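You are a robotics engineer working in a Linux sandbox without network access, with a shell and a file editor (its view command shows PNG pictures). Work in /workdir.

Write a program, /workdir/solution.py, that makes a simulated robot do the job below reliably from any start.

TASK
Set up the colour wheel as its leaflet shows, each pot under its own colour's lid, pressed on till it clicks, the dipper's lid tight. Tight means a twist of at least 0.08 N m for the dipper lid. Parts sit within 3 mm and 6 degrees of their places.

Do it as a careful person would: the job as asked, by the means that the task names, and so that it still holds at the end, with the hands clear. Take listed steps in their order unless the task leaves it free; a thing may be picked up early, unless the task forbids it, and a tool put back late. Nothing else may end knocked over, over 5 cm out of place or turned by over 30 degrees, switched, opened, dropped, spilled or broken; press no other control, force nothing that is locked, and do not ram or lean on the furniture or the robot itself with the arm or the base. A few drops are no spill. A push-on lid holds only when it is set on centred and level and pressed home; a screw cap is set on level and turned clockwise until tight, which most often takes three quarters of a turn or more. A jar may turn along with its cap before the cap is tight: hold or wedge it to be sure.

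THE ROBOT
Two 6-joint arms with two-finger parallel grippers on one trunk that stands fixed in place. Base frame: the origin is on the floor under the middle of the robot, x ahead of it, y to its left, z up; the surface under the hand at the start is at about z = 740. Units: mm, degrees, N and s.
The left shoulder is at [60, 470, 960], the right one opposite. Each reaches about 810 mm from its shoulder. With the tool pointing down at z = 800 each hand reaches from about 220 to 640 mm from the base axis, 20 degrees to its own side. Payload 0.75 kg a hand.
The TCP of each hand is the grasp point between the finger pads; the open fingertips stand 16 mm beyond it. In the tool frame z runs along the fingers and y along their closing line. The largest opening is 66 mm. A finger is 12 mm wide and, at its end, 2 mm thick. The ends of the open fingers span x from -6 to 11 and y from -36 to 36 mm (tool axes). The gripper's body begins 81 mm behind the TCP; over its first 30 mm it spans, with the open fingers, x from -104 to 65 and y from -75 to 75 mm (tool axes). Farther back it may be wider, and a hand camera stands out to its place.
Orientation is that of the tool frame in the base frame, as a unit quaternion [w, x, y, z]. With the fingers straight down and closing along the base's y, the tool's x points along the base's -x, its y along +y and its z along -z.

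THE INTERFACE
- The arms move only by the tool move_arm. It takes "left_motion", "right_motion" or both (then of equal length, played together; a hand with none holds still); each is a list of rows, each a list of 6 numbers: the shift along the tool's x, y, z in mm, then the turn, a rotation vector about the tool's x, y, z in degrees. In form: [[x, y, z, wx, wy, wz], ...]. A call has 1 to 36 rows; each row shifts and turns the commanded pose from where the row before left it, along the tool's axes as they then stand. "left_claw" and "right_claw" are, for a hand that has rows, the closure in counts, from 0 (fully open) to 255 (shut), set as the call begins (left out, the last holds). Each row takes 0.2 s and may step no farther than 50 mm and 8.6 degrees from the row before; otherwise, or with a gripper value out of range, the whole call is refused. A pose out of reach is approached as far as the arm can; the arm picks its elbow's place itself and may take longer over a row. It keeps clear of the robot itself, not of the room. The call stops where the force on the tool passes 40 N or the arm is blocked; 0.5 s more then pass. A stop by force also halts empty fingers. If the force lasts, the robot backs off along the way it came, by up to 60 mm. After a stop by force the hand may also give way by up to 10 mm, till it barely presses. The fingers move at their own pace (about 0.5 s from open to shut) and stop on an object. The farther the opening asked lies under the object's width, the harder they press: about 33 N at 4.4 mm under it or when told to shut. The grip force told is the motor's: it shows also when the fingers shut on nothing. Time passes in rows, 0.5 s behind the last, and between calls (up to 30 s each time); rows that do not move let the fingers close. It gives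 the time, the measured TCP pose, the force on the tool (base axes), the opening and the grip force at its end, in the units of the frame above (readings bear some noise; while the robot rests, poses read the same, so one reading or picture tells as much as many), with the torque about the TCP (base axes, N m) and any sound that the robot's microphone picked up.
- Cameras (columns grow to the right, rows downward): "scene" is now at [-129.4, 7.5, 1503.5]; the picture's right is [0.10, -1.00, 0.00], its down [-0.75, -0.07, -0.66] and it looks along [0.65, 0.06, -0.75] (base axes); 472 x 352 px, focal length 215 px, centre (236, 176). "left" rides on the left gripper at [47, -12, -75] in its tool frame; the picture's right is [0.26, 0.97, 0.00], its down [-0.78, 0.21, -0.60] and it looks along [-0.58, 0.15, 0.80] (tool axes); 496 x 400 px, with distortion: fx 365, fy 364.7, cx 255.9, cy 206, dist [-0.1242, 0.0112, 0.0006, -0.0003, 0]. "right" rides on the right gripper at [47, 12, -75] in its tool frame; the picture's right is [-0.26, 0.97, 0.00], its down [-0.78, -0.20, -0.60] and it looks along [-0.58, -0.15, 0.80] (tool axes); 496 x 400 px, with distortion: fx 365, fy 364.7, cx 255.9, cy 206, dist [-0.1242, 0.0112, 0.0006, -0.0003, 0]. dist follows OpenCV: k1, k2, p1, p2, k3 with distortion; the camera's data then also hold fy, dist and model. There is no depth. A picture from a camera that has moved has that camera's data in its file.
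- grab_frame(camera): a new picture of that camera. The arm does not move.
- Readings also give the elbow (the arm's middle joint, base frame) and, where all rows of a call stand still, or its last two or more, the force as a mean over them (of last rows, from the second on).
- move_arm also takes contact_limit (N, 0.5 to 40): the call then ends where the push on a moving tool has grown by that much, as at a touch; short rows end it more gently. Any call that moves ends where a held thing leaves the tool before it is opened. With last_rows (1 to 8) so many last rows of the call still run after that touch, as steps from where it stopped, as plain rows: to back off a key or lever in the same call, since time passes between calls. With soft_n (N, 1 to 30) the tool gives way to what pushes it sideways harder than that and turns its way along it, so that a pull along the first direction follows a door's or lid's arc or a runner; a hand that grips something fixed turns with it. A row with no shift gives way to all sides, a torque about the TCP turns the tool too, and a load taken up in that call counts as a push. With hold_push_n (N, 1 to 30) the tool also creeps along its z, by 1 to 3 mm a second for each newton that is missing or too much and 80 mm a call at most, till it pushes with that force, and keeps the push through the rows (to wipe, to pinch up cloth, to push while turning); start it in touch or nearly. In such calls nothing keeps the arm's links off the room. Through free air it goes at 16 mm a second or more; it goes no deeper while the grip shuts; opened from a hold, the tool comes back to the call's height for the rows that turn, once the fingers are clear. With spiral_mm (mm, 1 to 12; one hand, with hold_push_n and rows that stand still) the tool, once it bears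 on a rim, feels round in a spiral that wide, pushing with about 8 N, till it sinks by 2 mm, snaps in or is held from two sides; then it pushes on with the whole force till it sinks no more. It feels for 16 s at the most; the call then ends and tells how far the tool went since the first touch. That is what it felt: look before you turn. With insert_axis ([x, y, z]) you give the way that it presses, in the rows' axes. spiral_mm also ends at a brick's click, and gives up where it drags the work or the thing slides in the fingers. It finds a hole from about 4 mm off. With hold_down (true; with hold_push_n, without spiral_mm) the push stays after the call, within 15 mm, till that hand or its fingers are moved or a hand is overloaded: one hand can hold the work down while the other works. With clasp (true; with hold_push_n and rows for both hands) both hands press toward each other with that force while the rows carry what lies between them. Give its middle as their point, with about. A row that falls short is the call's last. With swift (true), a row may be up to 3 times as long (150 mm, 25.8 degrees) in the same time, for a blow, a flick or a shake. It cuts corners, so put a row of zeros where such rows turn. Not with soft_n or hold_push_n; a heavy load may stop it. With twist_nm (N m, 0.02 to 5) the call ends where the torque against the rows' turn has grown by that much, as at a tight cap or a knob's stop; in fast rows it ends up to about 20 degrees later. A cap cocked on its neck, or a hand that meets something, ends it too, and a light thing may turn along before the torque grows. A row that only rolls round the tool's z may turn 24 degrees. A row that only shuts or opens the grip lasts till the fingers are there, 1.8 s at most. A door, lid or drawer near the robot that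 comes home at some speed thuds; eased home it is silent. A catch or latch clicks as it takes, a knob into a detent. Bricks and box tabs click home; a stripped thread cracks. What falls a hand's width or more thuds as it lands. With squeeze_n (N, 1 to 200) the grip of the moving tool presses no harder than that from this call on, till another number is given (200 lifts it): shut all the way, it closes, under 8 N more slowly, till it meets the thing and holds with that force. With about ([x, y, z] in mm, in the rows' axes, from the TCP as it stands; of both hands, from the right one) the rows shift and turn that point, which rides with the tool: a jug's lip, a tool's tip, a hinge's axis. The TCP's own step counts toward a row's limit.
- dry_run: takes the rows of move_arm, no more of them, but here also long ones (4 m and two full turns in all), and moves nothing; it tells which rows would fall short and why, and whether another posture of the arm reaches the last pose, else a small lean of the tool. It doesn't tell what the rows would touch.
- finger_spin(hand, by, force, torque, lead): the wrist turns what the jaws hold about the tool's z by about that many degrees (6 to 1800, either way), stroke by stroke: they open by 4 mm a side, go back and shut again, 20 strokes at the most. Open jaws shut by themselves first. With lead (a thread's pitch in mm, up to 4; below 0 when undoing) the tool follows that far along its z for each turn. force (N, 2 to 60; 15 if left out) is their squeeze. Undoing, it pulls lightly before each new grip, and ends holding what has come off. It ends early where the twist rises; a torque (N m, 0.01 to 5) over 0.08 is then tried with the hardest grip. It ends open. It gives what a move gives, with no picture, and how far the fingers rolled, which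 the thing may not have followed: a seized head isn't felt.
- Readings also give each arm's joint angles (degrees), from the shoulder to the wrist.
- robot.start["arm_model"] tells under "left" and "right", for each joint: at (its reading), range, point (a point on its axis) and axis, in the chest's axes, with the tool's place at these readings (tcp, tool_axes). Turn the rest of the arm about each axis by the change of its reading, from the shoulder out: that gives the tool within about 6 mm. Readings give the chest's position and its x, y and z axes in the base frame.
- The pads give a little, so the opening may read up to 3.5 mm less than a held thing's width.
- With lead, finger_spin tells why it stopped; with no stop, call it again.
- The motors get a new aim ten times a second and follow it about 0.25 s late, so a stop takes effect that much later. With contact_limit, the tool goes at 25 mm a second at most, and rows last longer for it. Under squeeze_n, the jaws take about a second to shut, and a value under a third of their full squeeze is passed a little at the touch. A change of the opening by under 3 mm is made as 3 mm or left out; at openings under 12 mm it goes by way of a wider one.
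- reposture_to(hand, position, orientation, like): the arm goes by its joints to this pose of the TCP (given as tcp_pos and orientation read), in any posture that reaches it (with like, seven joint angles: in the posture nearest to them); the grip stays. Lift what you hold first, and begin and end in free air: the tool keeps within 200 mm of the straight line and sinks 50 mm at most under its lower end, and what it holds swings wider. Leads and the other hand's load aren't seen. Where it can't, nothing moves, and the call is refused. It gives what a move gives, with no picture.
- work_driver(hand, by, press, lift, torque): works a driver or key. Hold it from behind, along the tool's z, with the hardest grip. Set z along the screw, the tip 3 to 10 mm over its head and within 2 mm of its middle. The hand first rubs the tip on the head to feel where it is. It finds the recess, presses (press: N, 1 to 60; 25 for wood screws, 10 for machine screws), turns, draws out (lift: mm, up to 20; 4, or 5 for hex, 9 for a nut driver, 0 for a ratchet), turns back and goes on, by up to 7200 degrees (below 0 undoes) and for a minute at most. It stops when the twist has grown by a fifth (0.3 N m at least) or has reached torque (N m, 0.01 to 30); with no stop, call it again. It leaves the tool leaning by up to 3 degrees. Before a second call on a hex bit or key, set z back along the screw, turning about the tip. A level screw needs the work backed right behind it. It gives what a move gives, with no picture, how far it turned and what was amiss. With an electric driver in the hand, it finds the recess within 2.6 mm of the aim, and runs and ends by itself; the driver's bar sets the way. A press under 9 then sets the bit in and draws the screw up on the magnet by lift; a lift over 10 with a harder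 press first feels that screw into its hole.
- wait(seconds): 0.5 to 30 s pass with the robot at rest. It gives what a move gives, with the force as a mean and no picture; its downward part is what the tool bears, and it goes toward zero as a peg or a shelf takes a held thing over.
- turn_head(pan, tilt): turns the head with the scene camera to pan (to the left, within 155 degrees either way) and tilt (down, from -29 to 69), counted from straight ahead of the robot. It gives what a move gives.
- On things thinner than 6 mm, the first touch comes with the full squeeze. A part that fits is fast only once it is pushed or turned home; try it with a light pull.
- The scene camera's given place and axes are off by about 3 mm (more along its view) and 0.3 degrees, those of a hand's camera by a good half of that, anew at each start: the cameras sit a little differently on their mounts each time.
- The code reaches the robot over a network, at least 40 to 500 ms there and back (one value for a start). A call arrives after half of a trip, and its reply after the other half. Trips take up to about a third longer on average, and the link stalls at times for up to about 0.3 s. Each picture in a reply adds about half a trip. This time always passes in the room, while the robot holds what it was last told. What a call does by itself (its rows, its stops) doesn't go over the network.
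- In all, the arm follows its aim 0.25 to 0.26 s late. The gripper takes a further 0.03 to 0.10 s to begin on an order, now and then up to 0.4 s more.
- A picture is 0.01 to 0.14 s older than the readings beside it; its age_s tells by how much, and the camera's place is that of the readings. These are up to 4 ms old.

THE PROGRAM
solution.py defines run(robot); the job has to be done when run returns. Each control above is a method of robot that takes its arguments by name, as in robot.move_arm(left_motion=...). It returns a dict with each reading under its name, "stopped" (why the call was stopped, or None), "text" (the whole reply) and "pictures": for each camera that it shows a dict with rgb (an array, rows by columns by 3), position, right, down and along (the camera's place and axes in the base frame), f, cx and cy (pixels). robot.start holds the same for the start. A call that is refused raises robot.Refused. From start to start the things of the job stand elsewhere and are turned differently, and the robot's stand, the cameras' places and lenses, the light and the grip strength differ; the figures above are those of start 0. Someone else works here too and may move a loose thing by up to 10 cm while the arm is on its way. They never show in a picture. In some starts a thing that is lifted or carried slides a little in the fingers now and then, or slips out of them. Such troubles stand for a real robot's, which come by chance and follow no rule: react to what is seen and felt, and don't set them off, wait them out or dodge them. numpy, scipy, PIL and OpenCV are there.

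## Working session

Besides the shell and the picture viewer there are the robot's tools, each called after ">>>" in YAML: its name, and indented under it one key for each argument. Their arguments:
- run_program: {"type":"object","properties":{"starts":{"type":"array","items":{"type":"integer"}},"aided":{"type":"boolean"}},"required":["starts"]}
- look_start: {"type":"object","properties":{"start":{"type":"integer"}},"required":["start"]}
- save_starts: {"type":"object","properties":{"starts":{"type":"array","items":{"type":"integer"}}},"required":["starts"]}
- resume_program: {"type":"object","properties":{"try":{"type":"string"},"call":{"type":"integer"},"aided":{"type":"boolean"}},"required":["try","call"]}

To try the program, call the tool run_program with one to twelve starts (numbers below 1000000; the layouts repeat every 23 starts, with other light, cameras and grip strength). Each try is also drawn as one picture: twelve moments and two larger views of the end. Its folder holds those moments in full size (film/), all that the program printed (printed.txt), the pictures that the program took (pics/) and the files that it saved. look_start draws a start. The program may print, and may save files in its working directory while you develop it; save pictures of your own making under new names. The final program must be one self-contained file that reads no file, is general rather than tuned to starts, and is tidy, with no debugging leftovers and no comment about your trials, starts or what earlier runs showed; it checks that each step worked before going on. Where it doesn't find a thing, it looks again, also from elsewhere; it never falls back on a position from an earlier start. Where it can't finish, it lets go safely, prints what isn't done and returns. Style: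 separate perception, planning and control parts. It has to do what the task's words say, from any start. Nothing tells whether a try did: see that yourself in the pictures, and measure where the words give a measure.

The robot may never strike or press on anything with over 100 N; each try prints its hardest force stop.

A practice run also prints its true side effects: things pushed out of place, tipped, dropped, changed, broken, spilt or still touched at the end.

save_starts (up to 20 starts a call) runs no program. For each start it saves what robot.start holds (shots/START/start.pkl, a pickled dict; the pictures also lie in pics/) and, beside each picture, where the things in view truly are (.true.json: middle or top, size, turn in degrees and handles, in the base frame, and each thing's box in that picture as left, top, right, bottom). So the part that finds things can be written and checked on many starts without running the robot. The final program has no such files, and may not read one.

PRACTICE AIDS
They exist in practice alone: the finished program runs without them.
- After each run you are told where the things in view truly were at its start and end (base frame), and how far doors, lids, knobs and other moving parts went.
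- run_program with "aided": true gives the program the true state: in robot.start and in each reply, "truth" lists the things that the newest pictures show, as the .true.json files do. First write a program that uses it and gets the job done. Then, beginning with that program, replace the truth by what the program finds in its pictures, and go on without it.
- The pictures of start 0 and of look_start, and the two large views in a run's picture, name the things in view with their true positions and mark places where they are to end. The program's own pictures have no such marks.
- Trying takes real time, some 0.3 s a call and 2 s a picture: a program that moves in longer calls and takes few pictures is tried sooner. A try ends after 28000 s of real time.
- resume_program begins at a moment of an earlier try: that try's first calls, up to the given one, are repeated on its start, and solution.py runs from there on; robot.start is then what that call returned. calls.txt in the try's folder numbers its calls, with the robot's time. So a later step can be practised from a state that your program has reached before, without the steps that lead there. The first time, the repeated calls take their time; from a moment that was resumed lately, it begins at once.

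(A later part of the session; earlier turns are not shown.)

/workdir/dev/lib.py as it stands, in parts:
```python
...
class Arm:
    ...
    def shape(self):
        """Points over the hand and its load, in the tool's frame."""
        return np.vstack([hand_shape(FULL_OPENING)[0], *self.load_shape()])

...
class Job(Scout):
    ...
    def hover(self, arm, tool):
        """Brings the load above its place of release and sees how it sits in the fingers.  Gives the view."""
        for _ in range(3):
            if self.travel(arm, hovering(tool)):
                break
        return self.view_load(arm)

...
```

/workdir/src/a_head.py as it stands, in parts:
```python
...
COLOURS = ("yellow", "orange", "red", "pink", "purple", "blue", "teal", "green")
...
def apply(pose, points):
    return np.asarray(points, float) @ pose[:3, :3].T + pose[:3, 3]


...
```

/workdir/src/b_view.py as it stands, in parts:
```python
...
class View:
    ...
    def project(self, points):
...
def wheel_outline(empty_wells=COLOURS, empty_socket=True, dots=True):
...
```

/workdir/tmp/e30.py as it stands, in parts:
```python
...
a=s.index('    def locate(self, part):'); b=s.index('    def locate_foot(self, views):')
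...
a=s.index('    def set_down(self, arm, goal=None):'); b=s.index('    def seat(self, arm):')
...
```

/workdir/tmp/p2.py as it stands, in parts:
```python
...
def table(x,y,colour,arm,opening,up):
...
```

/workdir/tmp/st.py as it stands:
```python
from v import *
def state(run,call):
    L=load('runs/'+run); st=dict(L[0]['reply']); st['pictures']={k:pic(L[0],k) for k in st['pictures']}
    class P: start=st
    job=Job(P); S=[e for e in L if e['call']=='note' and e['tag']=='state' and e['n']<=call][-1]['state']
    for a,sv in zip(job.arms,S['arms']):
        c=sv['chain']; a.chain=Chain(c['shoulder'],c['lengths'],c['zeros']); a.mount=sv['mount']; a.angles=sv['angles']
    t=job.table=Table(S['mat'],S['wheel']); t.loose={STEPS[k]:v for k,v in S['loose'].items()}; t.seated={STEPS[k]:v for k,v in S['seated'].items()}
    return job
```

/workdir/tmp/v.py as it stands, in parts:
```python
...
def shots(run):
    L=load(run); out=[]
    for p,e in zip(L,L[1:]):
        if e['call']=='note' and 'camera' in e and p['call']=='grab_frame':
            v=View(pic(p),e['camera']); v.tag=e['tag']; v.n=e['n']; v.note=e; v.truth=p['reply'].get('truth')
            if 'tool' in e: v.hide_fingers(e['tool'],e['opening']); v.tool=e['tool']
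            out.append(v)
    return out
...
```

>>> run_program:
  starts: [115,116,117,118,120,121,122,125,126,128,133,137]

```text
start 115: the program ran to its end; ended at 1203 s after 780 calls; force stops 0; side effects: none; picture: runs/037_start115/film.png
truly, at the start (base frame, mm): colour wheel disc middle [510.0, 60.0, 760.0], turned -90.0 degrees; yellow paint pot middle [450.0, 260.0, 769.0], turned -123.0 degrees; orange paint pot middle [628.0, 281.0, 769.0], turned -147.0 degrees; red paint pot middle [454.0, 404.0, 769.0], turned -104.0 degrees; pink paint pot middle [653.0, 107.0, 769.0], turned -71.0 degrees; purple paint pot middle [399.0, 198.0, 769.0], turned -167.0 degrees; blue paint pot middle [400.0, 396.0, 769.0], turned 170.0 degrees; teal paint pot middle [438.0, 317.0, 769.0], turned 11.0 degrees; green paint pot middle [344.0, 302.0, 757.0], turned 43.0 degrees; water dipper middle [639.0, 360.0, 777.0], turned 64.0 degrees; yellow pot lid middle [326.0, -266.0, 745.0], turned -18.0 degrees; orange pot lid middle [443.0, -296.0, 757.0], turned 68.0 degrees; red pot lid middle [645.0, -132.0, 757.0], turned -36.0 degrees; pink pot lid middle [388.0, -81.0, 753.0], turned 71.0 degrees; purple pot lid middle [542.0, -81.0, 757.0], turned 103.0 degrees; blue pot lid middle [433.0, -156.0, 757.0], turned -90.0 degrees
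truly, at the end (base frame, mm): colour wheel disc middle [510.0, 60.0, 760.0], turned -90.0 degrees; yellow paint pot middle [578.0, 60.0, 774.0], turned -93.0 degrees; orange paint pot middle [559.0, 12.0, 774.0], turned 172.0 degrees; red paint pot middle [510.0, -8.0, 774.0], turned 157.0 degrees; water dipper middle [510.0, 60.0, 782.0], turned 29.0 degrees; yellow pot lid middle [578.0, 60.0, 790.0], turned 32.0 degrees; orange pot lid middle [559.0, 12.0, 790.0], turned -171.0 degrees; red pot lid middle [510.0, -8.0, 790.0], turned -47.0 degrees; pink pot lid middle [462.0, 12.0, 790.0], turned -62.0 degrees; purple pot lid middle [442.0, 60.0, 790.0], turned 113.0 degrees; blue pot lid middle [463.0, 108.0, 790.0], turned -55.0 degrees; teal pot lid middle [510.0, 127.0, 790.0], turned 7.0 degrees; green pot lid middle [558.0, 108.0, 790.0], turned -177.0 degrees; dipper lid middle [510.0, 60.0, 805.0], turned -48.0 degrees
calls 780 cpu 51

start 116: the program ran to its end; ended at 1231 s after 802 calls; force stops 0; side effects: none; picture: runs/037_start116/film.png
truly, at the start (base frame, mm): colour wheel disc middle [510.0, 10.0, 760.0], turned -90.0 degrees; yellow paint pot middle [380.0, 12.0, 757.0], turned -96.0 degrees; orange paint pot middle [651.0, 188.0, 769.0], turned -71.0 degrees; red paint pot middle [448.0, 196.0, 769.0], turned 104.0 degrees; pink paint pot middle [569.0, 226.0, 769.0], turned -90.0 degrees; purple paint pot middle [354.0, 272.0, 757.0], turned 89.0 degrees; blue paint pot middle [440.0, 277.0, 769.0], turned -152.0 degrees; teal paint pot middle [506.0, 218.0, 769.0], turned 82.0 degrees; green paint pot middle [444.0, 347.0, 769.0], turned 143.0 degrees; water dipper middle [623.0, 329.0, 777.0],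 turned 30.0 degrees; yellow pot lid middle [504.0, -269.0, 757.0], turned 128.0 degrees; orange pot lid middle [374.0, -303.0, 745.0], turned 36.0 degrees; red pot lid middle [654.0, -165.0, 757.0], turned 63.0 degrees; pink pot lid middle [472.0, -154.0, 757.0], turned 1.0 degrees; purple pot lid middle [560.0, -129.0, 757.0], turned 7.0 degrees; blue pot lid middle [433.0, -206.0, 757.0], turned -90.0 degrees
truly, at the end (base frame, mm): colour wheel disc middle [511.0, 10.0, 760.0], turned -90.0 degrees; yellow paint pot middle [579.0, 10.0, 774.0], turned -60.0 degrees; orange paint pot middle [559.0, -37.0, 774.0], turned -150.0 degrees; water dipper middle [511.0, 10.0, 782.0], turned -32.0 degrees; yellow pot lid middle [579.0, 10.0, 790.0], turned -131.0 degrees; orange pot lid middle [559.0, -37.0, 790.0], turned 117.0 degrees; red pot lid middle [511.0, -58.0, 790.0], turned 48.0 degrees; pink pot lid middle [463.0, -38.0, 790.0], turned 22.0 degrees; purple pot lid middle [443.0, 10.0, 790.0], turned 27.0 degrees; blue pot lid middle [462.0, 58.0, 790.0], turned -130.0 degrees; teal pot lid middle [510.0, 78.0, 790.0], turned -58.0 degrees; green pot lid middle [558.0, 58.0, 790.0], turned -153.0 degrees; dipper lid middle [511.0, 10.0, 805.0], turned 35.0 degrees
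calls 802 cpu 49

start 117: the program ran to its end; ended at 1053 s after 715 calls; force stops 0; side effects: none; picture: runs/037_start117/film.png
truly, at the start (base frame, mm): colour wheel disc middle [510.0, 60.0, 760.0], turned -90.0 degrees; yellow paint pot middle [501.0, 276.0, 769.0], turned -90.0 degrees; orange paint pot middle [587.0, 211.0, 769.0], turned 103.0 degrees; red paint pot middle [446.0, 207.0, 769.0], turned -98.0 degrees; pink paint pot middle [657.0, 160.0, 769.0], turned -76.0 degrees; purple paint pot middle [348.0, 334.0, 757.0], turned -104.0 degrees; blue paint pot middle [342.0, 278.0, 757.0], turned 42.0 degrees; teal paint pot middle [378.0, 219.0, 757.0], turned -46.0 degrees; green paint pot middle [427.0, 317.0, 769.0], turned 145.0 degrees; water dipper middle [533.0, 412.0, 777.0], turned 28.0 degrees; yellow pot lid middle [495.0, -223.0, 757.0], turned -155.0 degrees; orange pot lid middle [401.0, -283.0, 757.0], turned -44.0 degrees; red pot lid middle [569.0, -156.0, 757.0], turned -90.0 degrees; pink pot lid middle [322.0, -42.0, 745.0], turned 99.0 degrees; purple pot lid middle [647.0, -109.0, 757.0], turned 147.0 degrees; blue pot lid middle [364.0, -132.0, 745.0], turned -36.0 degrees
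truly, at the end (base frame, mm): colour wheel disc middle [511.0, 60.0, 760.0], turned -90.0 degrees; yellow paint pot middle [579.0, 59.0, 774.0], turned -59.0 degrees; orange paint pot middle [559.0, 11.0, 774.0], turned 79.0 degrees; red paint pot middle [511.0, -8.0, 774.0], turned -88.0 degrees; water dipper middle [511.0, 59.0, 782.0], turned -32.0 degrees; yellow pot lid middle [579.0, 59.0, 790.0], turned -85.0 degrees; orange pot lid middle [559.0, 11.0, 790.0], turned 67.0 degrees; red pot lid middle [511.0, -8.0, 790.0], turned -99.0 degrees; pink pot lid middle [463.0, 11.0, 790.0], turned 119.0 degrees; purple pot lid middle [443.0, 59.0, 790.0], turned 164.0 degrees; blue pot lid middle [462.0, 108.0, 790.0], turned 6.0 degrees; teal pot lid middle [511.0, 127.0, 790.0], turned -39.0 degrees; green pot lid middle [559.0, 107.0, 790.0], turned -50.0 degrees; dipper lid middle [511.0, 60.0, 805.0], turned -140.0 degrees
calls 715 cpu 39

start 118: the program ran to its end; ended at 1105 s after 762 calls; force stops 0; side effects: none; picture: runs/037_start118/film.png
truly, at the start (base frame, mm): colour wheel disc middle [510.0, -40.0, 760.0], turned -90.0 degrees; yellow paint pot middle [415.0, 315.0, 769.0], turned 128.0 degrees; orange paint pot middle [551.0, 138.0, 769.0], turned 114.0 degrees; red paint pot middle [370.0, 237.0, 757.0], turned -160.0 degrees; pink paint pot middle [629.0, 108.0, 769.0], turned 173.0 degrees; purple paint pot middle [351.0, 164.0, 757.0], turned 152.0 degrees; blue paint pot middle [484.0, 247.0, 769.0], turned 85.0 degrees; teal paint pot middle [473.0, 114.0, 769.0], turned 145.0 degrees; green paint pot middle [407.0, 93.0, 769.0], turned -66.0 degrees; water dipper middle [636.0, 190.0, 777.0],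 turned 73.0 degrees; yellow pot lid middle [399.0, -341.0, 757.0], turned 136.0 degrees; orange pot lid middle [509.0, -367.0, 757.0], turned 70.0 degrees; red pot lid middle [659.0, -186.0, 757.0], turned 177.0 degrees; pink pot lid middle [433.0, -190.0, 757.0], turned -90.0 degrees; purple pot lid middle [665.0, -135.0, 757.0], turned 23.0 degrees; blue pot lid middle [295.0, -191.0, 745.0], turned 151.0 degrees
truly, at the end (base frame, mm): colour wheel disc middle [510.0, -39.0, 760.0], turned -90.0 degrees; yellow paint pot middle [578.0, -40.0, 774.0], turned 85.0 degrees; orange paint pot middle [559.0, -87.0, 774.0], turned 103.0 degrees; red paint pot middle [510.0, -107.0, 774.0], turned 178.0 degrees; green paint pot middle [559.0, 8.0, 774.0], turned -37.0 degrees; water dipper middle [510.0, -40.0, 782.0], turned 31.0 degrees; yellow pot lid middle [578.0, -40.0, 790.0], turned -122.0 degrees; orange pot lid middle [559.0, -87.0, 790.0], turned 100.0 degrees; red pot lid middle [510.0, -107.0, 790.0], turned 176.0 degrees; pink pot lid middle [462.0, -87.0, 790.0], turned -70.0 degrees; purple pot lid middle [442.0, -39.0, 790.0], turned 22.0 degrees; blue pot lid middle [462.0, 9.0, 790.0], turned -158.0 degrees; teal pot lid middle [511.0, 29.0, 790.0], turned -21.0 degrees; green pot lid middle [559.0, 8.0, 790.0], turned -22.0 degrees; dipper lid middle [510.0, -40.0, 805.0], turned -147.0 degrees
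calls 762 cpu 41

start 120: the program ran to its end; ended at 1147 s after 824 calls; force stops 0; side effects: none; picture: runs/037_start120/film.png
truly, at the start (base frame, mm): colour wheel disc middle [510.0, 10.0, 760.0], turned -90.0 degrees; yellow paint pot middle [347.0, 256.0, 757.0], turned 26.0 degrees; orange paint pot middle [617.0, 220.0, 769.0], turned -144.0 degrees; red paint pot middle [353.0, 315.0, 757.0], turned -146.0 degrees; pink paint pot middle [664.0, 131.0, 769.0], turned -143.0 degrees; purple paint pot middle [443.0, 271.0, 769.0], turned -157.0 degrees; blue paint pot middle [419.0, 344.0, 769.0], turned 31.0 degrees; teal paint pot middle [447.0, 159.0, 769.0], turned -163.0 degrees; green paint pot middle [482.0, 372.0, 769.0], turned -104.0 degrees; water dipper middle [521.0, 306.0, 777.0], turned -79.0 degrees; yellow pot lid middle [429.0, -306.0, 757.0], turned -165.0 degrees; orange pot lid middle [497.0, -340.0, 757.0], turned 32.0 degrees; red pot lid middle [581.0, -147.0, 757.0], turned -178.0 degrees; pink pot lid middle [446.0, -183.0, 757.0], turned 31.0 degrees; purple pot lid middle [647.0, -191.0, 757.0], turned -172.0 degrees; blue pot lid middle [339.0, -177.0, 745.0], turned -149.0 degrees
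truly, at the end (base frame, mm): colour wheel disc middle [511.0, 10.0, 760.0], turned -90.0 degrees; yellow paint pot middle [579.0, 10.0, 774.0], turned -75.0 degrees; pink paint pot middle [463.0, -38.0, 774.0], turned -152.0 degrees; purple paint pot middle [443.0, 9.0, 774.0], turned 173.0 degrees; blue paint pot middle [463.0, 58.0, 774.0], turned 10.0 degrees; teal paint pot middle [511.0, 77.0, 774.0], turned -165.0 degrees; green paint pot middle [559.0, 57.0, 774.0], turned -174.0 degrees; water dipper middle [511.0, 9.0, 782.0], turned -91.0 degrees; red pot lid middle [511.0, -58.0, 790.0], turned -179.0 degrees; pink pot lid middle [463.0, -38.0, 790.0], turned 41.0 degrees; purple pot lid middle [443.0, 9.0, 790.0], turned -142.0 degrees; blue pot lid middle [463.0, 58.0, 790.0], turned 151.0 degrees; teal pot lid middle [511.0, 77.0, 790.0], turned -40.0 degrees; green pot lid middle [559.0, 57.0, 790.0], turned -59.0 degrees; dipper lid middle [511.0, 9.0, 805.0], turned 129.0 degrees
calls 824 cpu 43

start 121: the program ran to its end; ended at 1271 s after 797 calls; force stops 0; side effects: none; picture: runs/037_start121/film.png
truly, at the start (base frame, mm): colour wheel disc middle [510.0, -140.0, 760.0], turned -90.0 degrees; yellow paint pot middle [492.0, 171.0, 769.0], turned 1.0 degrees; orange paint pot middle [655.0, -197.0, 769.0], turned 30.0 degrees; red paint pot middle [490.0, 28.0, 769.0], turned 175.0 degrees; pink paint pot middle [666.0, -128.0, 769.0], turned -123.0 degrees; purple paint pot middle [371.0, 69.0, 757.0], turned 179.0 degrees; blue paint pot middle [397.0, 224.0, 769.0], turned 97.0 degrees; teal paint pot middle [469.0, 223.0, 769.0], turned 125.0 degrees; green paint pot middle [361.0, 162.0, 757.0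], turned -167.0 degrees; water dipper middle [572.0, 234.0, 777.0], turned 92.0 degrees; yellow pot lid middle [299.0, -397.0, 745.0], turned -94.0 degrees; orange pot lid middle [431.0, -482.0, 757.0], turned 75.0 degrees; red pot lid middle [594.0, -363.0, 757.0], turned 113.0 degrees; pink pot lid middle [460.0, -282.0, 757.0], turned -34.0 degrees; purple pot lid middle [655.0, -261.0, 757.0], turned -136.0 degrees; blue pot lid middle [338.0, -247.0, 745.0], turned -158.0 degrees
truly, at the end (base frame, mm): colour wheel disc middle [510.0, -140.0, 760.0], turned -90.0 degrees; yellow paint pot middle [578.0, -140.0, 774.0], turned -50.0 degrees; red paint pot middle [510.0, -208.0, 774.0], turned 145.0 degrees; pink paint pot middle [463.0, -188.0, 774.0], turned -81.0 degrees; purple paint pot middle [443.0, -140.0, 774.0], turned 139.0 degrees; blue paint pot middle [462.0, -92.0, 774.0], turned 6.0 degrees; teal paint pot middle [510.0, -72.0, 774.0], turned 95.0 degrees; green paint pot middle [558.0, -92.0, 774.0], turned 143.0 degrees; water dipper middle [510.0, -140.0, 782.0], turned 28.0 degrees; yellow pot lid middle [578.0, -140.0, 790.0], turned -154.0 degrees; orange pot lid middle [558.0, -188.0, 790.0], turned 105.0 degrees; red pot lid middle [510.0, -208.0, 790.0], turned 133.0 degrees; pink pot lid middle [463.0, -188.0, 790.0], turned -4.0 degrees; purple pot lid middle [443.0, -140.0, 790.0], turned -118.0 degrees; blue pot lid middle [462.0, -92.0, 790.0], turned -158.0 degrees; teal pot lid middle [510.0, -72.0, 790.0], turned -80.0 degrees
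calls 797 cpu 69

start 122: the program ran to its end; ended at 1251 s after 797 calls; force stops 0; side effects: none; picture: runs/037_start122/film.png
truly, at the start (base frame, mm): colour wheel disc middle [515.0, -40.0, 760.0], turned -90.0 degrees; yellow paint pot middle [365.0, -121.0, 757.0], turned -105.0 degrees; orange paint pot middle [630.0, 179.0, 769.0], turned -162.0 degrees; red paint pot middle [418.0, 246.0, 769.0], turned -39.0 degrees; pink paint pot middle [623.0, 118.0, 769.0], turned -167.0 degrees; purple paint pot middle [459.0, 315.0, 769.0], turned -42.0 degrees; blue paint pot middle [452.0, 123.0, 769.0], turned -58.0 degrees; teal paint pot middle [348.0, 156.0, 757.0], turned 148.0 degrees; green paint pot middle [367.0, 304.0, 757.0], turned 40.0 degrees; water dipper middle [529.0, 307.0, 777.0], turned -84.0 degrees; yellow pot lid middle [354.0, -339.0, 745.0], turned -41.0 degrees; orange pot lid middle [502.0, -402.0, 757.0], turned -128.0 degrees; red pot lid middle [655.0, -246.0, 757.0], turned 89.0 degrees; pink pot lid middle [393.0, -202.0, 753.0], turned 143.0 degrees; purple pot lid middle [601.0, -200.0, 757.0], turned -93.0 degrees; blue pot lid middle [439.0, -256.0, 757.0], turned -90.0 degrees
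truly, at the end (base frame, mm): colour wheel disc middle [516.0, -40.0, 760.0], turned -90.0 degrees; yellow paint pot middle [584.0, -39.0, 774.0], turned -165.0 degrees; red paint pot middle [516.0, -107.0, 774.0], turned -59.0 degrees; pink paint pot middle [468.0, -88.0, 774.0], turned 144.0 degrees; purple paint pot middle [448.0, -40.0, 774.0], turned -122.0 degrees; blue paint pot middle [468.0, 9.0, 774.0], turned -69.0 degrees; teal paint pot middle [515.0, 28.0, 774.0], turned 138.0 degrees; green paint pot middle [564.0, 9.0, 774.0], turned -86.0 degrees; water dipper middle [516.0, -40.0, 782.0], turned -150.0 degrees; yellow pot lid middle [584.0, -39.0, 790.0], turned -141.0 degrees; orange pot lid middle [564.0, -88.0, 790.0], turned -129.0 degrees; red pot lid middle [516.0, -107.0, 790.0], turned 98.0 degrees; pink pot lid middle [468.0, -88.0, 790.0], turned 6.0 degrees; purple pot lid middle [448.0, -40.0, 790.0], turned -74.0 degrees; blue pot lid middle [468.0, 9.0, 790.0], turned -101.0 degrees; teal pot lid middle [515.0, 28.0, 790.0], turned -100.0 degrees
calls 797 cpu 45

start 125: the program ran to its end; ended at 1426 s after 878 calls; force stops 0; side effects: none; picture: runs/037_start125/film.png
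truly, at the start (base frame, mm): colour wheel disc middle [510.0, -90.0, 760.0], turned -90.0 degrees; yellow paint pot middle [487.0, 179.0, 769.0], turned -108.0 degrees; orange paint pot middle [565.0, 104.0, 769.0], turned -30.0 degrees; red paint pot middle [492.0, 282.0, 769.0], turned 132.0 degrees; pink paint pot middle [623.0, 69.0, 769.0], turned 74.0 degrees; purple paint pot middle [420.0, 96.0, 769.0], turned -167.0 degrees; blue paint pot middle [367.0, 213.0, 757.0], turned 99.0 degrees; teal paint pot middle [352.0, -202.0, 757.0], turned -14.0 degrees; green paint pot middle [428.0, 271.0, 769.0], turned -38.0 degrees; water dipper middle [633.0, 136.0, 777.0], turned 100.0 degrees; yellow pot lid middle [423.0, -462.0, 757.0], turned -152.0 degrees; orange pot lid middle [289.0, -320.0, 745.0], turned -141.0 degrees; red pot lid middle [667.0, -201.0, 757.0], turned -29.0 degrees; pink pot lid middle [351.0, -305.0, 745.0], turned 5.0 degrees; purple pot lid middle [623.0, -314.0, 757.0], turned -159.0 degrees; blue pot lid middle [449.0, -288.0, 757.0], turned -19.0 degrees
truly, at the end (base frame, mm): colour wheel disc middle [511.0, -89.0, 760.0], turned -90.0 degrees; yellow paint pot middle [579.0, -89.0, 774.0], turned -178.0 degrees; orange paint pot middle [559.0, -136.0, 774.0], turned -30.0 degrees; red paint pot middle [511.0, -157.0, 774.0], turned 70.0 degrees; pink paint pot middle [463.0, -137.0, 774.0], turned 43.0 degrees; purple paint pot middle [443.0, -89.0, 774.0], turned -158.0 degrees; blue paint pot middle [463.0, -41.0, 774.0], turned 38.0 degrees; teal paint pot middle [512.0, -21.0, 774.0], turned -45.0 degrees; green paint pot middle [559.0, -41.0, 774.0], turned -89.0 degrees; water dipper middle [511.0, -88.0, 782.0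], turned 30.0 degrees; yellow pot lid middle [579.0, -89.0, 790.0], turned -174.0 degrees; orange pot lid middle [559.0, -136.0, 790.0], turned 129.0 degrees; red pot lid middle [511.0, -157.0, 790.0], turned -31.0 degrees; pink pot lid middle [463.0, -137.0, 790.0], turned 36.0 degrees; purple pot lid middle [443.0, -89.0, 790.0], turned -130.0 degrees; blue pot lid middle [463.0, -41.0, 790.0], turned 0.0 degrees
calls 878 cpu 72

start 126: the program ran to its end; ended at 2124 s after 1559 calls; force stops 0; side effects: none; picture: runs/037_start126/film.png
truly, at the start (base frame, mm): colour wheel disc middle [510.0, -40.0, 760.0], turned -90.0 degrees; yellow paint pot middle [430.0, 212.0, 769.0], turned -128.0 degrees; orange paint pot middle [653.0, -22.0, 769.0], turned -75.0 degrees; red paint pot middle [344.0, 249.0, 757.0], turned 178.0 degrees; pink paint pot middle [630.0, 95.0, 769.0], turned -126.0 degrees; purple paint pot middle [367.0, 130.0, 755.0], turned 90.0 degrees; blue paint pot middle [421.0, 274.0, 769.0], turned 4.0 degrees; teal paint pot middle [367.0, -150.0, 757.0], turned 37.0 degrees; green paint pot middle [460.0, 342.0, 769.0], turned 162.0 degrees; water dipper middle [633.0, 292.0, 777.0], turned -105.0 degrees; yellow pot lid middle [342.0, -361.0, 745.0], turned -26.0 degrees; orange pot lid middle [457.0, -406.0, 757.0], turned -20.0 degrees; red pot lid middle [664.0, -212.0, 757.0], turned -57.0 degrees; pink pot lid middle [433.0, -190.0, 757.0], turned -90.0 degrees; purple pot lid middle [592.0, -219.0, 757.0], turned -144.0 degrees; blue pot lid middle [433.0, -256.0, 757.0], turned -90.0 degrees
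truly, at the end (base frame, mm): colour wheel disc middle [511.0, -40.0, 760.0], turned -90.0 degrees; yellow paint pot middle [579.0, -40.0, 774.0], turned 112.0 degrees; orange paint pot middle [559.0, -88.0, 774.0], turned 27.0 degrees; red paint pot middle [511.0, -108.0, 774.0], turned 119.0 degrees; green paint pot middle [559.0, 8.0, 774.0], turned 170.0 degrees; water dipper middle [511.0, -40.0, 782.0], turned -151.0 degrees; pink pot lid middle [463.0, -88.0, 790.0], turned -69.0 degrees; purple pot lid middle [443.0, -40.0, 790.0], turned -123.0 degrees; blue pot lid middle [463.0, 8.0, 790.0], turned -101.0 degrees; teal pot lid middle [511.0, 28.0, 790.0], turned -89.0 degrees; green pot lid middle [559.0, 8.0, 790.0], turned -22.0 degrees; dipper lid middle [511.0, -40.0, 805.0], turned -54.0 degrees
calls 1559 cpu 117

start 128: the program ran to its end; ended at 1620 s after 907 calls; force stops 0; side effects: none; picture: runs/037_start128/film.png
truly, at the start (base frame, mm): colour wheel disc middle [510.0, -40.0, 760.0], turned -90.0 degrees; yellow paint pot middle [445.0, 110.0, 769.0], turned -67.0 degrees; orange paint pot middle [654.0, 154.0, 769.0], turned -171.0 degrees; red paint pot middle [347.0, 115.0, 755.0], turned -91.0 degrees; pink paint pot middle [645.0, 91.0, 769.0], turned 51.0 degrees; purple paint pot middle [377.0, 163.0, 757.0], turned 70.0 degrees; blue paint pot middle [334.0, 379.0, 755.0], turned 102.0 degrees; teal paint pot middle [435.0, 279.0, 769.0], turned 75.0 degrees; green paint pot middle [453.0, 224.0, 769.0], turned -92.0 degrees; water dipper middle [538.0, 318.0, 777.0], turned -163.0 degrees; yellow pot lid middle [346.0, -403.0, 745.0], turned 119.0 degrees; orange pot lid middle [484.0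, -418.0, 757.0], turned 156.0 degrees; red pot lid middle [633.0, -234.0, 757.0], turned -118.0 degrees; pink pot lid middle [327.0, -149.0, 745.0], turned 118.0 degrees; purple pot lid middle [563.0, -253.0, 757.0], turned -112.0 degrees; blue pot lid middle [349.0, -240.0, 745.0], turned -147.0 degrees
truly, at the end (base frame, mm): colour wheel disc middle [510.0, -39.0, 760.0], turned -90.0 degrees; yellow paint pot middle [579.0, -39.0, 774.0], turned -82.0 degrees; orange paint pot middle [558.0, -87.0, 774.0], turned 126.0 degrees; red paint pot middle [510.0, -108.0, 774.0], turned 98.0 degrees; pink paint pot middle [462.0, -87.0, 774.0], turned -19.0 degrees; purple paint pot middle [443.0, -39.0, 774.0], turned 81.0 degrees; blue paint pot middle [463.0, 10.0, 774.0], turned -146.0 degrees; teal paint pot middle [511.0, 29.0, 774.0], turned 95.0 degrees; green paint pot middle [559.0, 9.0, 774.0], turned -42.0 degrees; water dipper middle [510.0, -39.0, 782.0], turned 148.0 degrees; yellow pot lid middle [579.0, -39.0, 790.0], turned -112.0 degrees; orange pot lid middle [558.0, -87.0, 790.0], turned 166.0 degrees; red pot lid middle [510.0, -108.0, 790.0], turned -120.0 degrees; pink pot lid middle [462.0, -87.0, 790.0], turned 127.0 degrees; purple pot lid middle [443.0, -39.0, 790.0], turned -82.0 degrees; blue pot lid middle [463.0, 10.0, 790.0], turned -87.0 degrees
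calls 907 cpu 65

start 133: the program ran to its end; ended at 1299 s after 789 calls; force stops 0; side effects: none; picture: runs/037_start133/film.png
truly, at the start (base frame, mm): colour wheel disc middle [510.0, -40.0, 760.0], turned -90.0 degrees; yellow paint pot middle [344.0, 214.0, 757.0], turned -5.0 degrees; orange paint pot middle [633.0, 131.0, 769.0], turned -46.0 degrees; red paint pot middle [481.0, 235.0, 769.0], turned -34.0 degrees; pink paint pot middle [641.0, 183.0, 769.0], turned 98.0 degrees; purple paint pot middle [482.0, 145.0, 769.0], turned 105.0 degrees; blue paint pot middle [494.0, 294.0, 769.0], turned 25.0 degrees; teal paint pot middle [378.0, 84.0, 757.0], turned 163.0 degrees; green paint pot middle [426.0, 290.0, 769.0], turned -89.0 degrees; water dipper middle [573.0, 327.0, 777.0], turned 58.0 degrees; yellow pot lid middle [396.0, -336.0, 757.0], turned 9.0 degrees; orange pot lid middle [502.0, -352.0, 757.0], turned -140.0 degrees; red pot lid middle [625.0, -258.0, 757.0], turned 119.0 degrees; pink pot lid middle [337.0, -130.0, 745.0], turned -171.0 degrees; purple pot lid middle [650.0, -159.0, 757.0], turned -87.0 degrees; blue pot lid middle [268.0, -120.0, 745.0], turned 136.0 degrees
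truly, at the end (base frame, mm): colour wheel disc middle [511.0, -40.0, 760.0], turned -90.0 degrees; yellow paint pot middle [579.0, -39.0, 774.0], turned -29.0 degrees; orange paint pot middle [560.0, -88.0, 774.0], turned -46.0 degrees; red paint pot middle [512.0, -108.0, 774.0], turned -81.0 degrees; pink paint pot middle [463.0, -87.0, 774.0], turned 78.0 degrees; purple paint pot middle [443.0, -39.0, 774.0], turned 76.0 degrees; blue paint pot middle [463.0, 8.0, 774.0], turned -6.0 degrees; teal paint pot middle [511.0, 29.0, 774.0], turned 173.0 degrees; green paint pot middle [559.0, 9.0, 774.0], turned -180.0 degrees; water dipper middle [511.0, -39.0, 782.0], turned 29.0 degrees; yellow pot lid middle [579.0, -39.0, 790.0], turned 108.0 degrees; orange pot lid middle [560.0, -88.0, 790.0], turned -100.0 degrees; red pot lid middle [512.0, -108.0, 790.0], turned 130.0 degrees; pink pot lid middle [463.0, -87.0, 790.0], turned -160.0 degrees; purple pot lid middle [443.0, -39.0, 790.0], turned -58.0 degrees; blue pot lid middle [463.0, 8.0, 790.0], turned -164.0 degrees
calls 789 cpu 44

start 137: the program ran to its end; ended at 1265 s after 856 calls; force stops 0; side effects: none; picture: runs/037_start137/film.png
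truly, at the start (base frame, mm): colour wheel disc middle [510.0, -140.0, 760.0], turned -90.0 degrees; yellow paint pot middle [377.0, 160.0, 757.0], turned 22.0 degrees; orange paint pot middle [553.0, 50.0, 769.0], turned -178.0 degrees; red paint pot middle [361.0, 63.0, 757.0], turned -29.0 degrees; pink paint pot middle [655.0, -100.0, 769.0], turned 123.0 degrees; purple paint pot middle [436.0, 168.0, 769.0], turned -179.0 degrees; blue paint pot middle [365.0, 228.0, 755.0], turned 88.0 degrees; teal paint pot middle [453.0, 19.0, 769.0], turned 58.0 degrees; green paint pot middle [454.0, 224.0, 769.0], turned -56.0 degrees; water dipper middle [640.0, 101.0, 777.0], turned 156.0 degrees; yellow pot lid middle [351.0, -362.0, 745.0], turned -122.0 degrees; orange pot lid middle [460.0, -404.0, 757.0], turned 152.0 degrees; red pot lid middle [632.0, -290.0, 757.0], turned -142.0 degrees; pink pot lid middle [386.0, -291.0, 752.0], turned -121.0 degrees; purple pot lid middle [590.0, -351.0, 757.0], turned -45.0 degrees; blue pot lid middle [510.0, -326.0, 757.0], turned -171.0 degrees
truly, at the end (base frame, mm): colour wheel disc middle [510.0, -139.0, 760.0], turned -90.0 degrees; yellow paint pot middle [578.0, -140.0, 774.0], turned -30.0 degrees; orange paint pot middle [558.0, -188.0, 774.0], turned 92.0 degrees; red paint pot middle [510.0, -207.0, 774.0], turned -59.0 degrees; pink paint pot middle [462.0, -187.0, 774.0], turned 154.0 degrees; purple paint pot middle [442.0, -140.0, 774.0], turned 121.0 degrees; blue paint pot middle [462.0, -91.0, 774.0], turned -93.0 degrees; teal paint pot middle [510.0, -71.0, 774.0], turned 60.0 degrees; green paint pot middle [559.0, -91.0, 774.0], turned -124.0 degrees; water dipper middle [510.0, -139.0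, 782.0], turned 92.0 degrees; yellow pot lid middle [578.0, -140.0, 790.0], turned 178.0 degrees; orange pot lid middle [558.0, -188.0, 790.0], turned -177.0 degrees; red pot lid middle [510.0, -207.0, 790.0], turned -132.0 degrees; pink pot lid middle [462.0, -187.0, 790.0], turned 77.0 degrees; purple pot lid middle [442.0, -140.0, 790.0], turned -22.0 degrees; blue pot lid middle [462.0, -91.0, 790.0], turned -151.0 degrees
calls 856 cpu 60
```

```bash
cd /workdir && python3 tmp/sum.py -b $(ls -d runs/037*) | cut -c1-260; ls runs/037_start126 runs/037_start126/film
```

```text
037_start115 96 dipper: P(0.0,L,16) low 2.71 FIND_WHEEL 
296 yellow pot: P(2.1,L,22) low 0.58 
367 blue pot: P(0.0,L,0) PICK-NO P(0.0,L,0) low 2.48 
723 yellow lid: P(5.6,R,0,via) low 4.50 P(1.5,L,22) low 1.96  
037_start116 80 dipper: P(0.6,L,22) low 7.84 FIND_WHEEL 
321 yellow pot: P(6.8,L,31) low 7.01 WIG 2.78 FIND_WHEEL INSPECT-NO P(14.2,L,31) low 7.20 WIG 2.18 
740 yellow lid: P(9.8,R,0,via) low 3.00 P(5.8,L,31) low 5.70 WIG 2.14  
037_start117 80 dipper: P(0.1,L,16) low 8.52 FIND_WHEEL 
273 yellow pot: P(1.7,L,22) low 0.03 
664 yellow lid: P(5.4,R,8,via) low 1.62 P(1.3,L,22) low 1.11  
037_start118 80 dipper: P(3.2,L,27) low 2.05 FIND_WHEEL 
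341 yellow pot: P(6.8,L,8,via) low 1.59 P(2.8,R,27) low 11.26 WIG 0.51 
716 yellow lid: P(3.8,R,27) low 5.08 WIG 2.47  
037_start120 80 dipper: P(0.8,L,22) low 4.96 FIND_WHEEL 
346 yellow pot: P(11.9,L,35) low 0.34 
423 blue pot: P(0.0,L,8) CHECK_SEAT-NO FIND_WHEEL low -0.00 
475 green lid: P(4.7,R,8,via) low 1.45 P(0.7,L,22) low 4.88 WIG 5.49 INSERT-NO low 1.21   
783 yellow lid: P(12.4,R,35) low 1.44  
037_start121 80 dipper: P(4.0,L,8,via) low 2.64 LOCATE_FOOT-NO LOCATE_FOOT-NO P(0.0,R,8) low 2.26 FIND_WHEEL 
352 yellow pot: P(4.0,L,8,via) low -0.54 P(0.0,R,16) low 1.45 
760 yellow lid: P(1.4,R,16) low 1.28  
037_start122 80 dipper: P(4.3,L,8,via) low 0.92 P(0.3,R,16) low 9.31 FIND_WHEEL 
383 yellow pot: P(3.8,R,27) low -0.58 
487 purple pot: P(1.1,L,22) CHECK_SEAT-NO FIND_WHEEL low 0.63 
758 yellow lid: P(4.2,R,27) low 1.33  
037_start125 80 dipper: P(5.4,L,27,via) low 0.74 LOCATE_FOOT-NO LOCATE_FOOT-NO P(0.0,R,16) low 1.40 FIND_WHEEL 
428 yellow pot: P(4.5,L,8,via) low -0.17 P(0.5,R,22) low 9.62 WIG 0.62 
834 yellow lid: P(1.6,R,22) low 1.47  
037_start126 100 dipper: LOCATE_FOOT-NO LOCATE_FOOT-NO LOCATE_FOOT-NO LOCATE_FOOT-NO P(3.5,L,27) low 7.96 FIND_WHEEL 
288 pink pot: P(6.2,L,31) low 2.50 FIND_WHEEL INSPECT-NO P(0.1,R,16) low 10.94 WIG 2.34 
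431 yellow pot: P(8.2,L,0,via) low 1.27 P(4.2,R,27) CHECK_SEAT-NO FIND_WHEEL CHECK_SEAT-NO low 7.52 WIG 14.10 INSERT-NO CHECK_SEAT-NO FIND_WHEEL CHECK_SEAT-NO low 8.16 WIG 8.12 INSERT-NO SEAT-NO low 1.32 P(4.9,R,27) CHECK_SEAT-NO FIND_WHEEL CHECK_SEAT-NO low 1
1516 yellow lid: P(5.1,R,27) low 5.46 WIG 2.17  
037_start128 80 dipper: P(4.3,L,0,via) low 1.03 P(0.3,R,16) low 8.11 FIND_WHEEL 
397 yellow pot: P(7.3,L,8,via) low 0.37 P(3.3,R,27) low 3.26 FIND_WHEEL INSPECT-NO P(9.0,R,27) low 3.06 
866 yellow lid: P(4.4,R,27) low 2.73  
037_start133 94 dipper: P(3.4,L,27) low 8.17 FIND_WHEEL 
355 yellow pot: P(6.8,L,8,via) low -0.15 P(2.8,R,27) low 6.22 
749 yellow lid: P(3.8,R,27) low 1.04  
037_start137 80 dipper: P(6.6,L,27,via) low 2.06 P(0.0,R,8) low 0.17 FIND_WHEEL INSPECT-NO P(0.0,R,8) low 7.92 FIND_WHEEL 
383 yellow pot: P(4.1,L,8,via) low 0.25 P(0.1,R,16) low 7.72 WIG -0.74 
430 green pot: P(4.3,L,8,via) low -0.22 P(0.3,R,22) CHECK_SEAT-NO FIND_WHEEL low 1.11 
483 teal pot: P(0.4,R,16) low 3.53 FIND_WHEEL 
821 yellow lid: P(1.2,R,16) low 1.19  
runs/037_start126:
calls.txt
film
film.png
log.pkl
pics
printed.txt
solution.py
trace.txt

runs/037_start126/film:
00_0s.png
01_45s.png
02_105s.png
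03_184s.png
04_297s.png
05_465s.png
06_712s.png
07_880s.png
08_1084s.png
09_1335s.png
10_1737s.png
11_2124s.png
```

```bash
cd /workdir && python3 tmp/sum.py 037_start126 | cut -c1-1500 | grep -A3 "yellow pot"; python3 - <<'EOF'
import cv2,glob,numpy as np
ims=[]
for d in sorted(glob.glob('/workdir/runs/037*')):
    im=cv2.imread(sorted(glob.glob(d+'/film/*'))[-1]); print(im.shape,end=' ')
    cv2.putText(im,d[-3:],(5,20),0,0.7,(0,0,255),2); ims.append(cv2.resize(im,(480,int(480*im.shape[0]/im.shape[1]))))
cv2.imwrite('/workdir/tmp/a.png',np.vstack([np.hstack(ims[i:i+4]) for i in range(0,12,4)]))
EOF
```

```text
431 yellow pot: P(8.2,L,0,via) low 1.27 P(4.2,R,27) CHECK_SEAT-NO FIND_WHEEL CHECK_SEAT-NO low 7.52 WIG 14.10 INSERT-NO CHECK_SEAT-NO FIND_WHEEL CHECK_SEAT-NO low 8.16 WIG 8.12 INSERT-NO SEAT-NO low 1.32 P(4.9,R,27) CHECK_SEAT-NO FIND_WHEEL CHECK_SEAT-NO low 10.53 WIG 10.22 INSERT-NO CHECK_SEAT-NO FIND_WHEEL CHECK_SEAT-NO low 9.78 WIG 9.62 INSERT-NO SEAT-NO low 1.28 P(5.0,R,27) CHECK_SEAT-NO FIND_WHEEL CHECK_SEAT-NO low 13.23 WIG 13.03 INSERT-NO CHECK_SEAT-NO FIND_WHEEL CHECK_SEAT-NO low 10.90 WIG 10.20 INSERT-NO SEAT-NO low 0.02 P(5.3,R,27) CHECK_SEAT-NO FIND_WHEEL SEAT-NO low 1.76 P(5.3,R,27) CHECK_SEAT-NO FIND_WHEEL CHECK_SEAT-NO low 8.11 WIG 7.99 INSERT-NO CHECK_SEAT-NO FIND_WHEEL CHECK_SEAT-NO low 10.09 WIG 10.16 INSERT-NO SEAT-NO low -0.63 P(5.1,R,27) CHECK_SEAT-NO FIND_WHEEL CHECK_SEAT-NO low 10.58 WIG 10.06 INSERT-NO CHECK_SEAT-NO FIND_WHEEL CHECK_SEAT-NO low 10.10 WIG 10.39 INSERT-NO SEAT-NO low 0.01 P(5.4,R,27) CHECK_SEAT-NO FIND_WHEEL SEAT-NO low 0.92 P(5.4,R,27) CHECK_SEAT-NO FIND_WHEEL CHECK_SEAT-NO low 8.33 WIG 7.64 INSERT-NO CHECK_SEAT-NO FIND_WHEEL SEAT-NO low 0.75 P(5.1,R,27) CHECK_SEAT-NO FIND_WHEEL CHECK_SEAT-NO low 7.67 WIG 7.82 INSERT-NO CHECK_SEAT-NO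 FIND_WHEEL CHECK_SEAT-NO low 8.22 WIG 7.49 INSERT-NO SEAT-NO low 0.93 P(5.1,R,27) CHECK_SEAT-NO FIND_WHEEL CHECK_SEAT-NO low 12.73 WIG 12.89 INSERT-NO SEAT-NO low 3.08 P(5.6,R,27) low 12.39 WIG 0.50 
1079 green pot: P(4.9,L,27) low 1.99 
1109 teal pot: P(4.3,R,8,via) low 2.55 P(0.3,L,22) low 9.06 WIG 1.85 
1162 blue pot: P(0.3,L,16) low 1.42 
(400, 640, 3) (400, 640, 3) (400, 640, 3) (400, 640, 3) (400, 640, 3) (400, 640, 3) (400, 640, 3) (400, 640, 3) (400, 640, 3) (400, 640, 3) (400, 640, 3) (400, 640, 3) 
```

View /workdir/tmp/a.png

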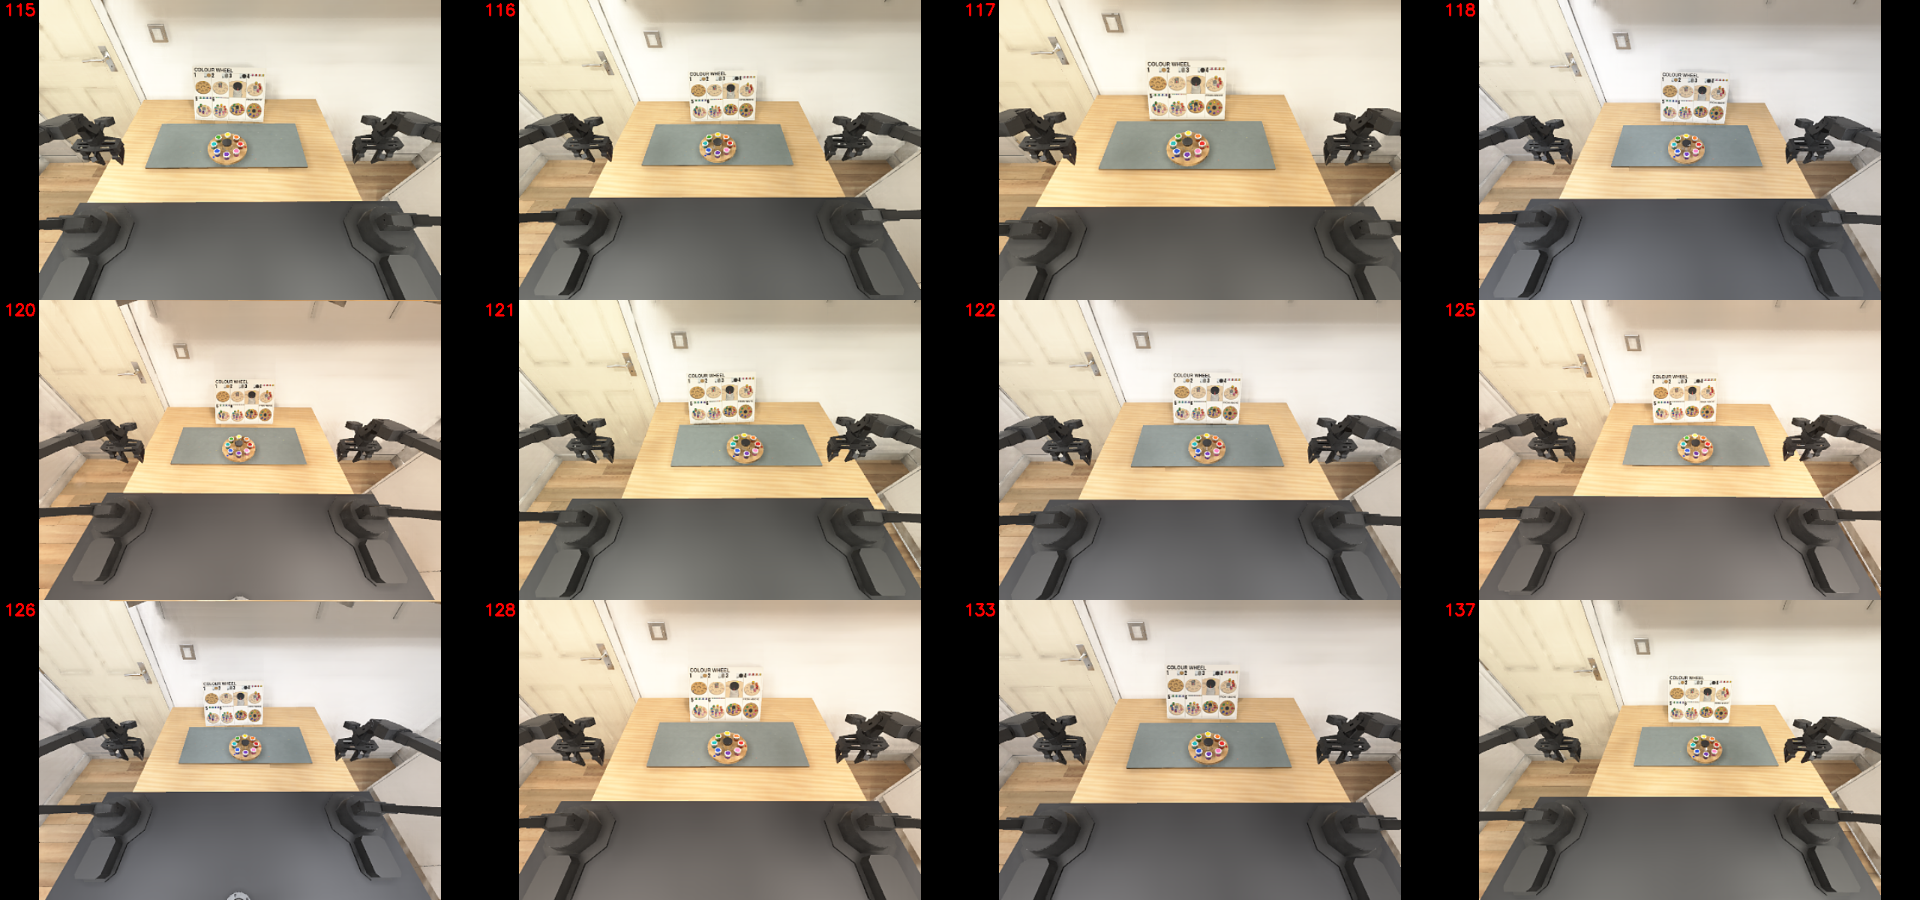

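```bash
cd /workdir && awk '$1>=452 && $1<=520' runs/037_start126/trace.txt | cut -c1-170 | grep -v settle | head -40; cat > tmp/d6.py <<'EOF'
from st import *
S=[v for v in shots('runs/037_start126') if 455<=v.n<=1079 and v.tag=='view_load']
job=state('037_start126',1100); W=job.table.wheel; print(W[:3,3])
ims=[]
for v in S[1:4]+S[-3:]:
    im=v.image[...,::-1].astype(np.uint8).copy(); o=wheel_outline([c for c in COLOURS if c not in('pink','red','orange')],False)
    im=cv2.resize(im,None,fx=1.25,fy=1.25)
    for p in v.project(apply(W,o.points)): cv2.circle(im,tuple(np.round((p+.5)*1.25-.5).astype(int)),1,(0,0,255),-1)
    cv2.putText(im,str(v.n),(5,20),0,0.7,(0,0,255),2); ims.append(im)
cv2.imwrite('tmp/a.png',np.vstack([np.hstack(ims[i:i+3]) for i in range(0,6,3)]))
EOF
python3 tmp/d6.py
```

```text
 454    < recognise yellow pot [352.3   3.2 774. ]<0.0@0 = [350.6   1.9 773.9]<0.0@-38
 454    < locate yellow pot = None
 454    plan yellow pot [350.6   1.9 773.9]<0.0@-38 Move(4.2 R lean 27 goal None)
 459    < recognise yellow pot [350.6   1.9 773.9]<0.0@-38 = [351.2   2.6 774.1]<0.1@-95
 463    < pick R yellow pot [-0.2 -1.2  2.9]<153.0@80 = True
 463    > seat R
 467     < recognise yellow pot [581.9 -32.3 841.7]<0.3@-64 = [581.4 -33.1 842.1]<0.8@-102
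 467     < hover R [582.9 -34.9 797.4]<153.3@31 = 
 467     wheel False [0. 0. 0.] 0.0
 467     < check_seat R = False
 470     wheel True [ 0.9  1.4 -0. ] -0.5
 470     < find_wheel R = [516.4 -34.7 769.1]<0.0@10
 473     < recognise yellow pot [580.7 -34.1 835.9]<0.2@61 = [580.8 -34.  835.9]<0.2@46
 473     < hover R [584.2 -33.3 802. ]<153.8@40 = 
 473     wheel False [0. 0. 0.] 0.0
 473     < check_seat R = False
 480     < lower R [583.4 -34.  802. ]<153.8@40 6.00 = 7.52
 487     < wiggled = 14.10
 488     < recognise yellow pot [586.6 -30.2 811.1]<0.9@-130 = [586.7 -30.4 811.3]<1.1@-122
 488     < insert R [584.1 -33.4 802. ]<153.8@40 6.00 = False
 492     < recognise yellow pot [582.6 -33.6 839. ]<0.1@-21 = [582.5 -33.7 839. ]<0.3@-99
 492     < hover R [584.1 -33.3 801.8]<153.9@39 = 
 492     wheel False [0. 0. 0.] 0.0
 492     < check_seat R = False
 495     wheel True [ 0.1 -0.3 -0.1] 0.0
 495     < find_wheel R = [516.5 -34.9 769. ]<0.1@-27
 498     < recognise yellow pot [578.4 -34.9 827.4]<0.8@48 = [578.2 -35.1 827.6]<1.0@45
 498     < hover R [584.3 -33.4 801.7]<154.1@39 = 
 498     wheel False [0. 0. 0.] 0.0
 498     < check_seat R = False
 510     < lower R [583.8 -33.9 801.5]<154.0@39 6.00 = 8.16
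 517     < wiggled = 8.12
 518     < recognise yellow pot [586.7 -34.  805.1]<1.1@-140 = [587.2 -33.5 804.8]<0.7@-140
 518     < insert R [584.5 -33.3 801.5]<154.0@39 6.00 = False
 518    < seat = False
 518    > set_down R None
[517.23 -35.32 768.6 ]
```

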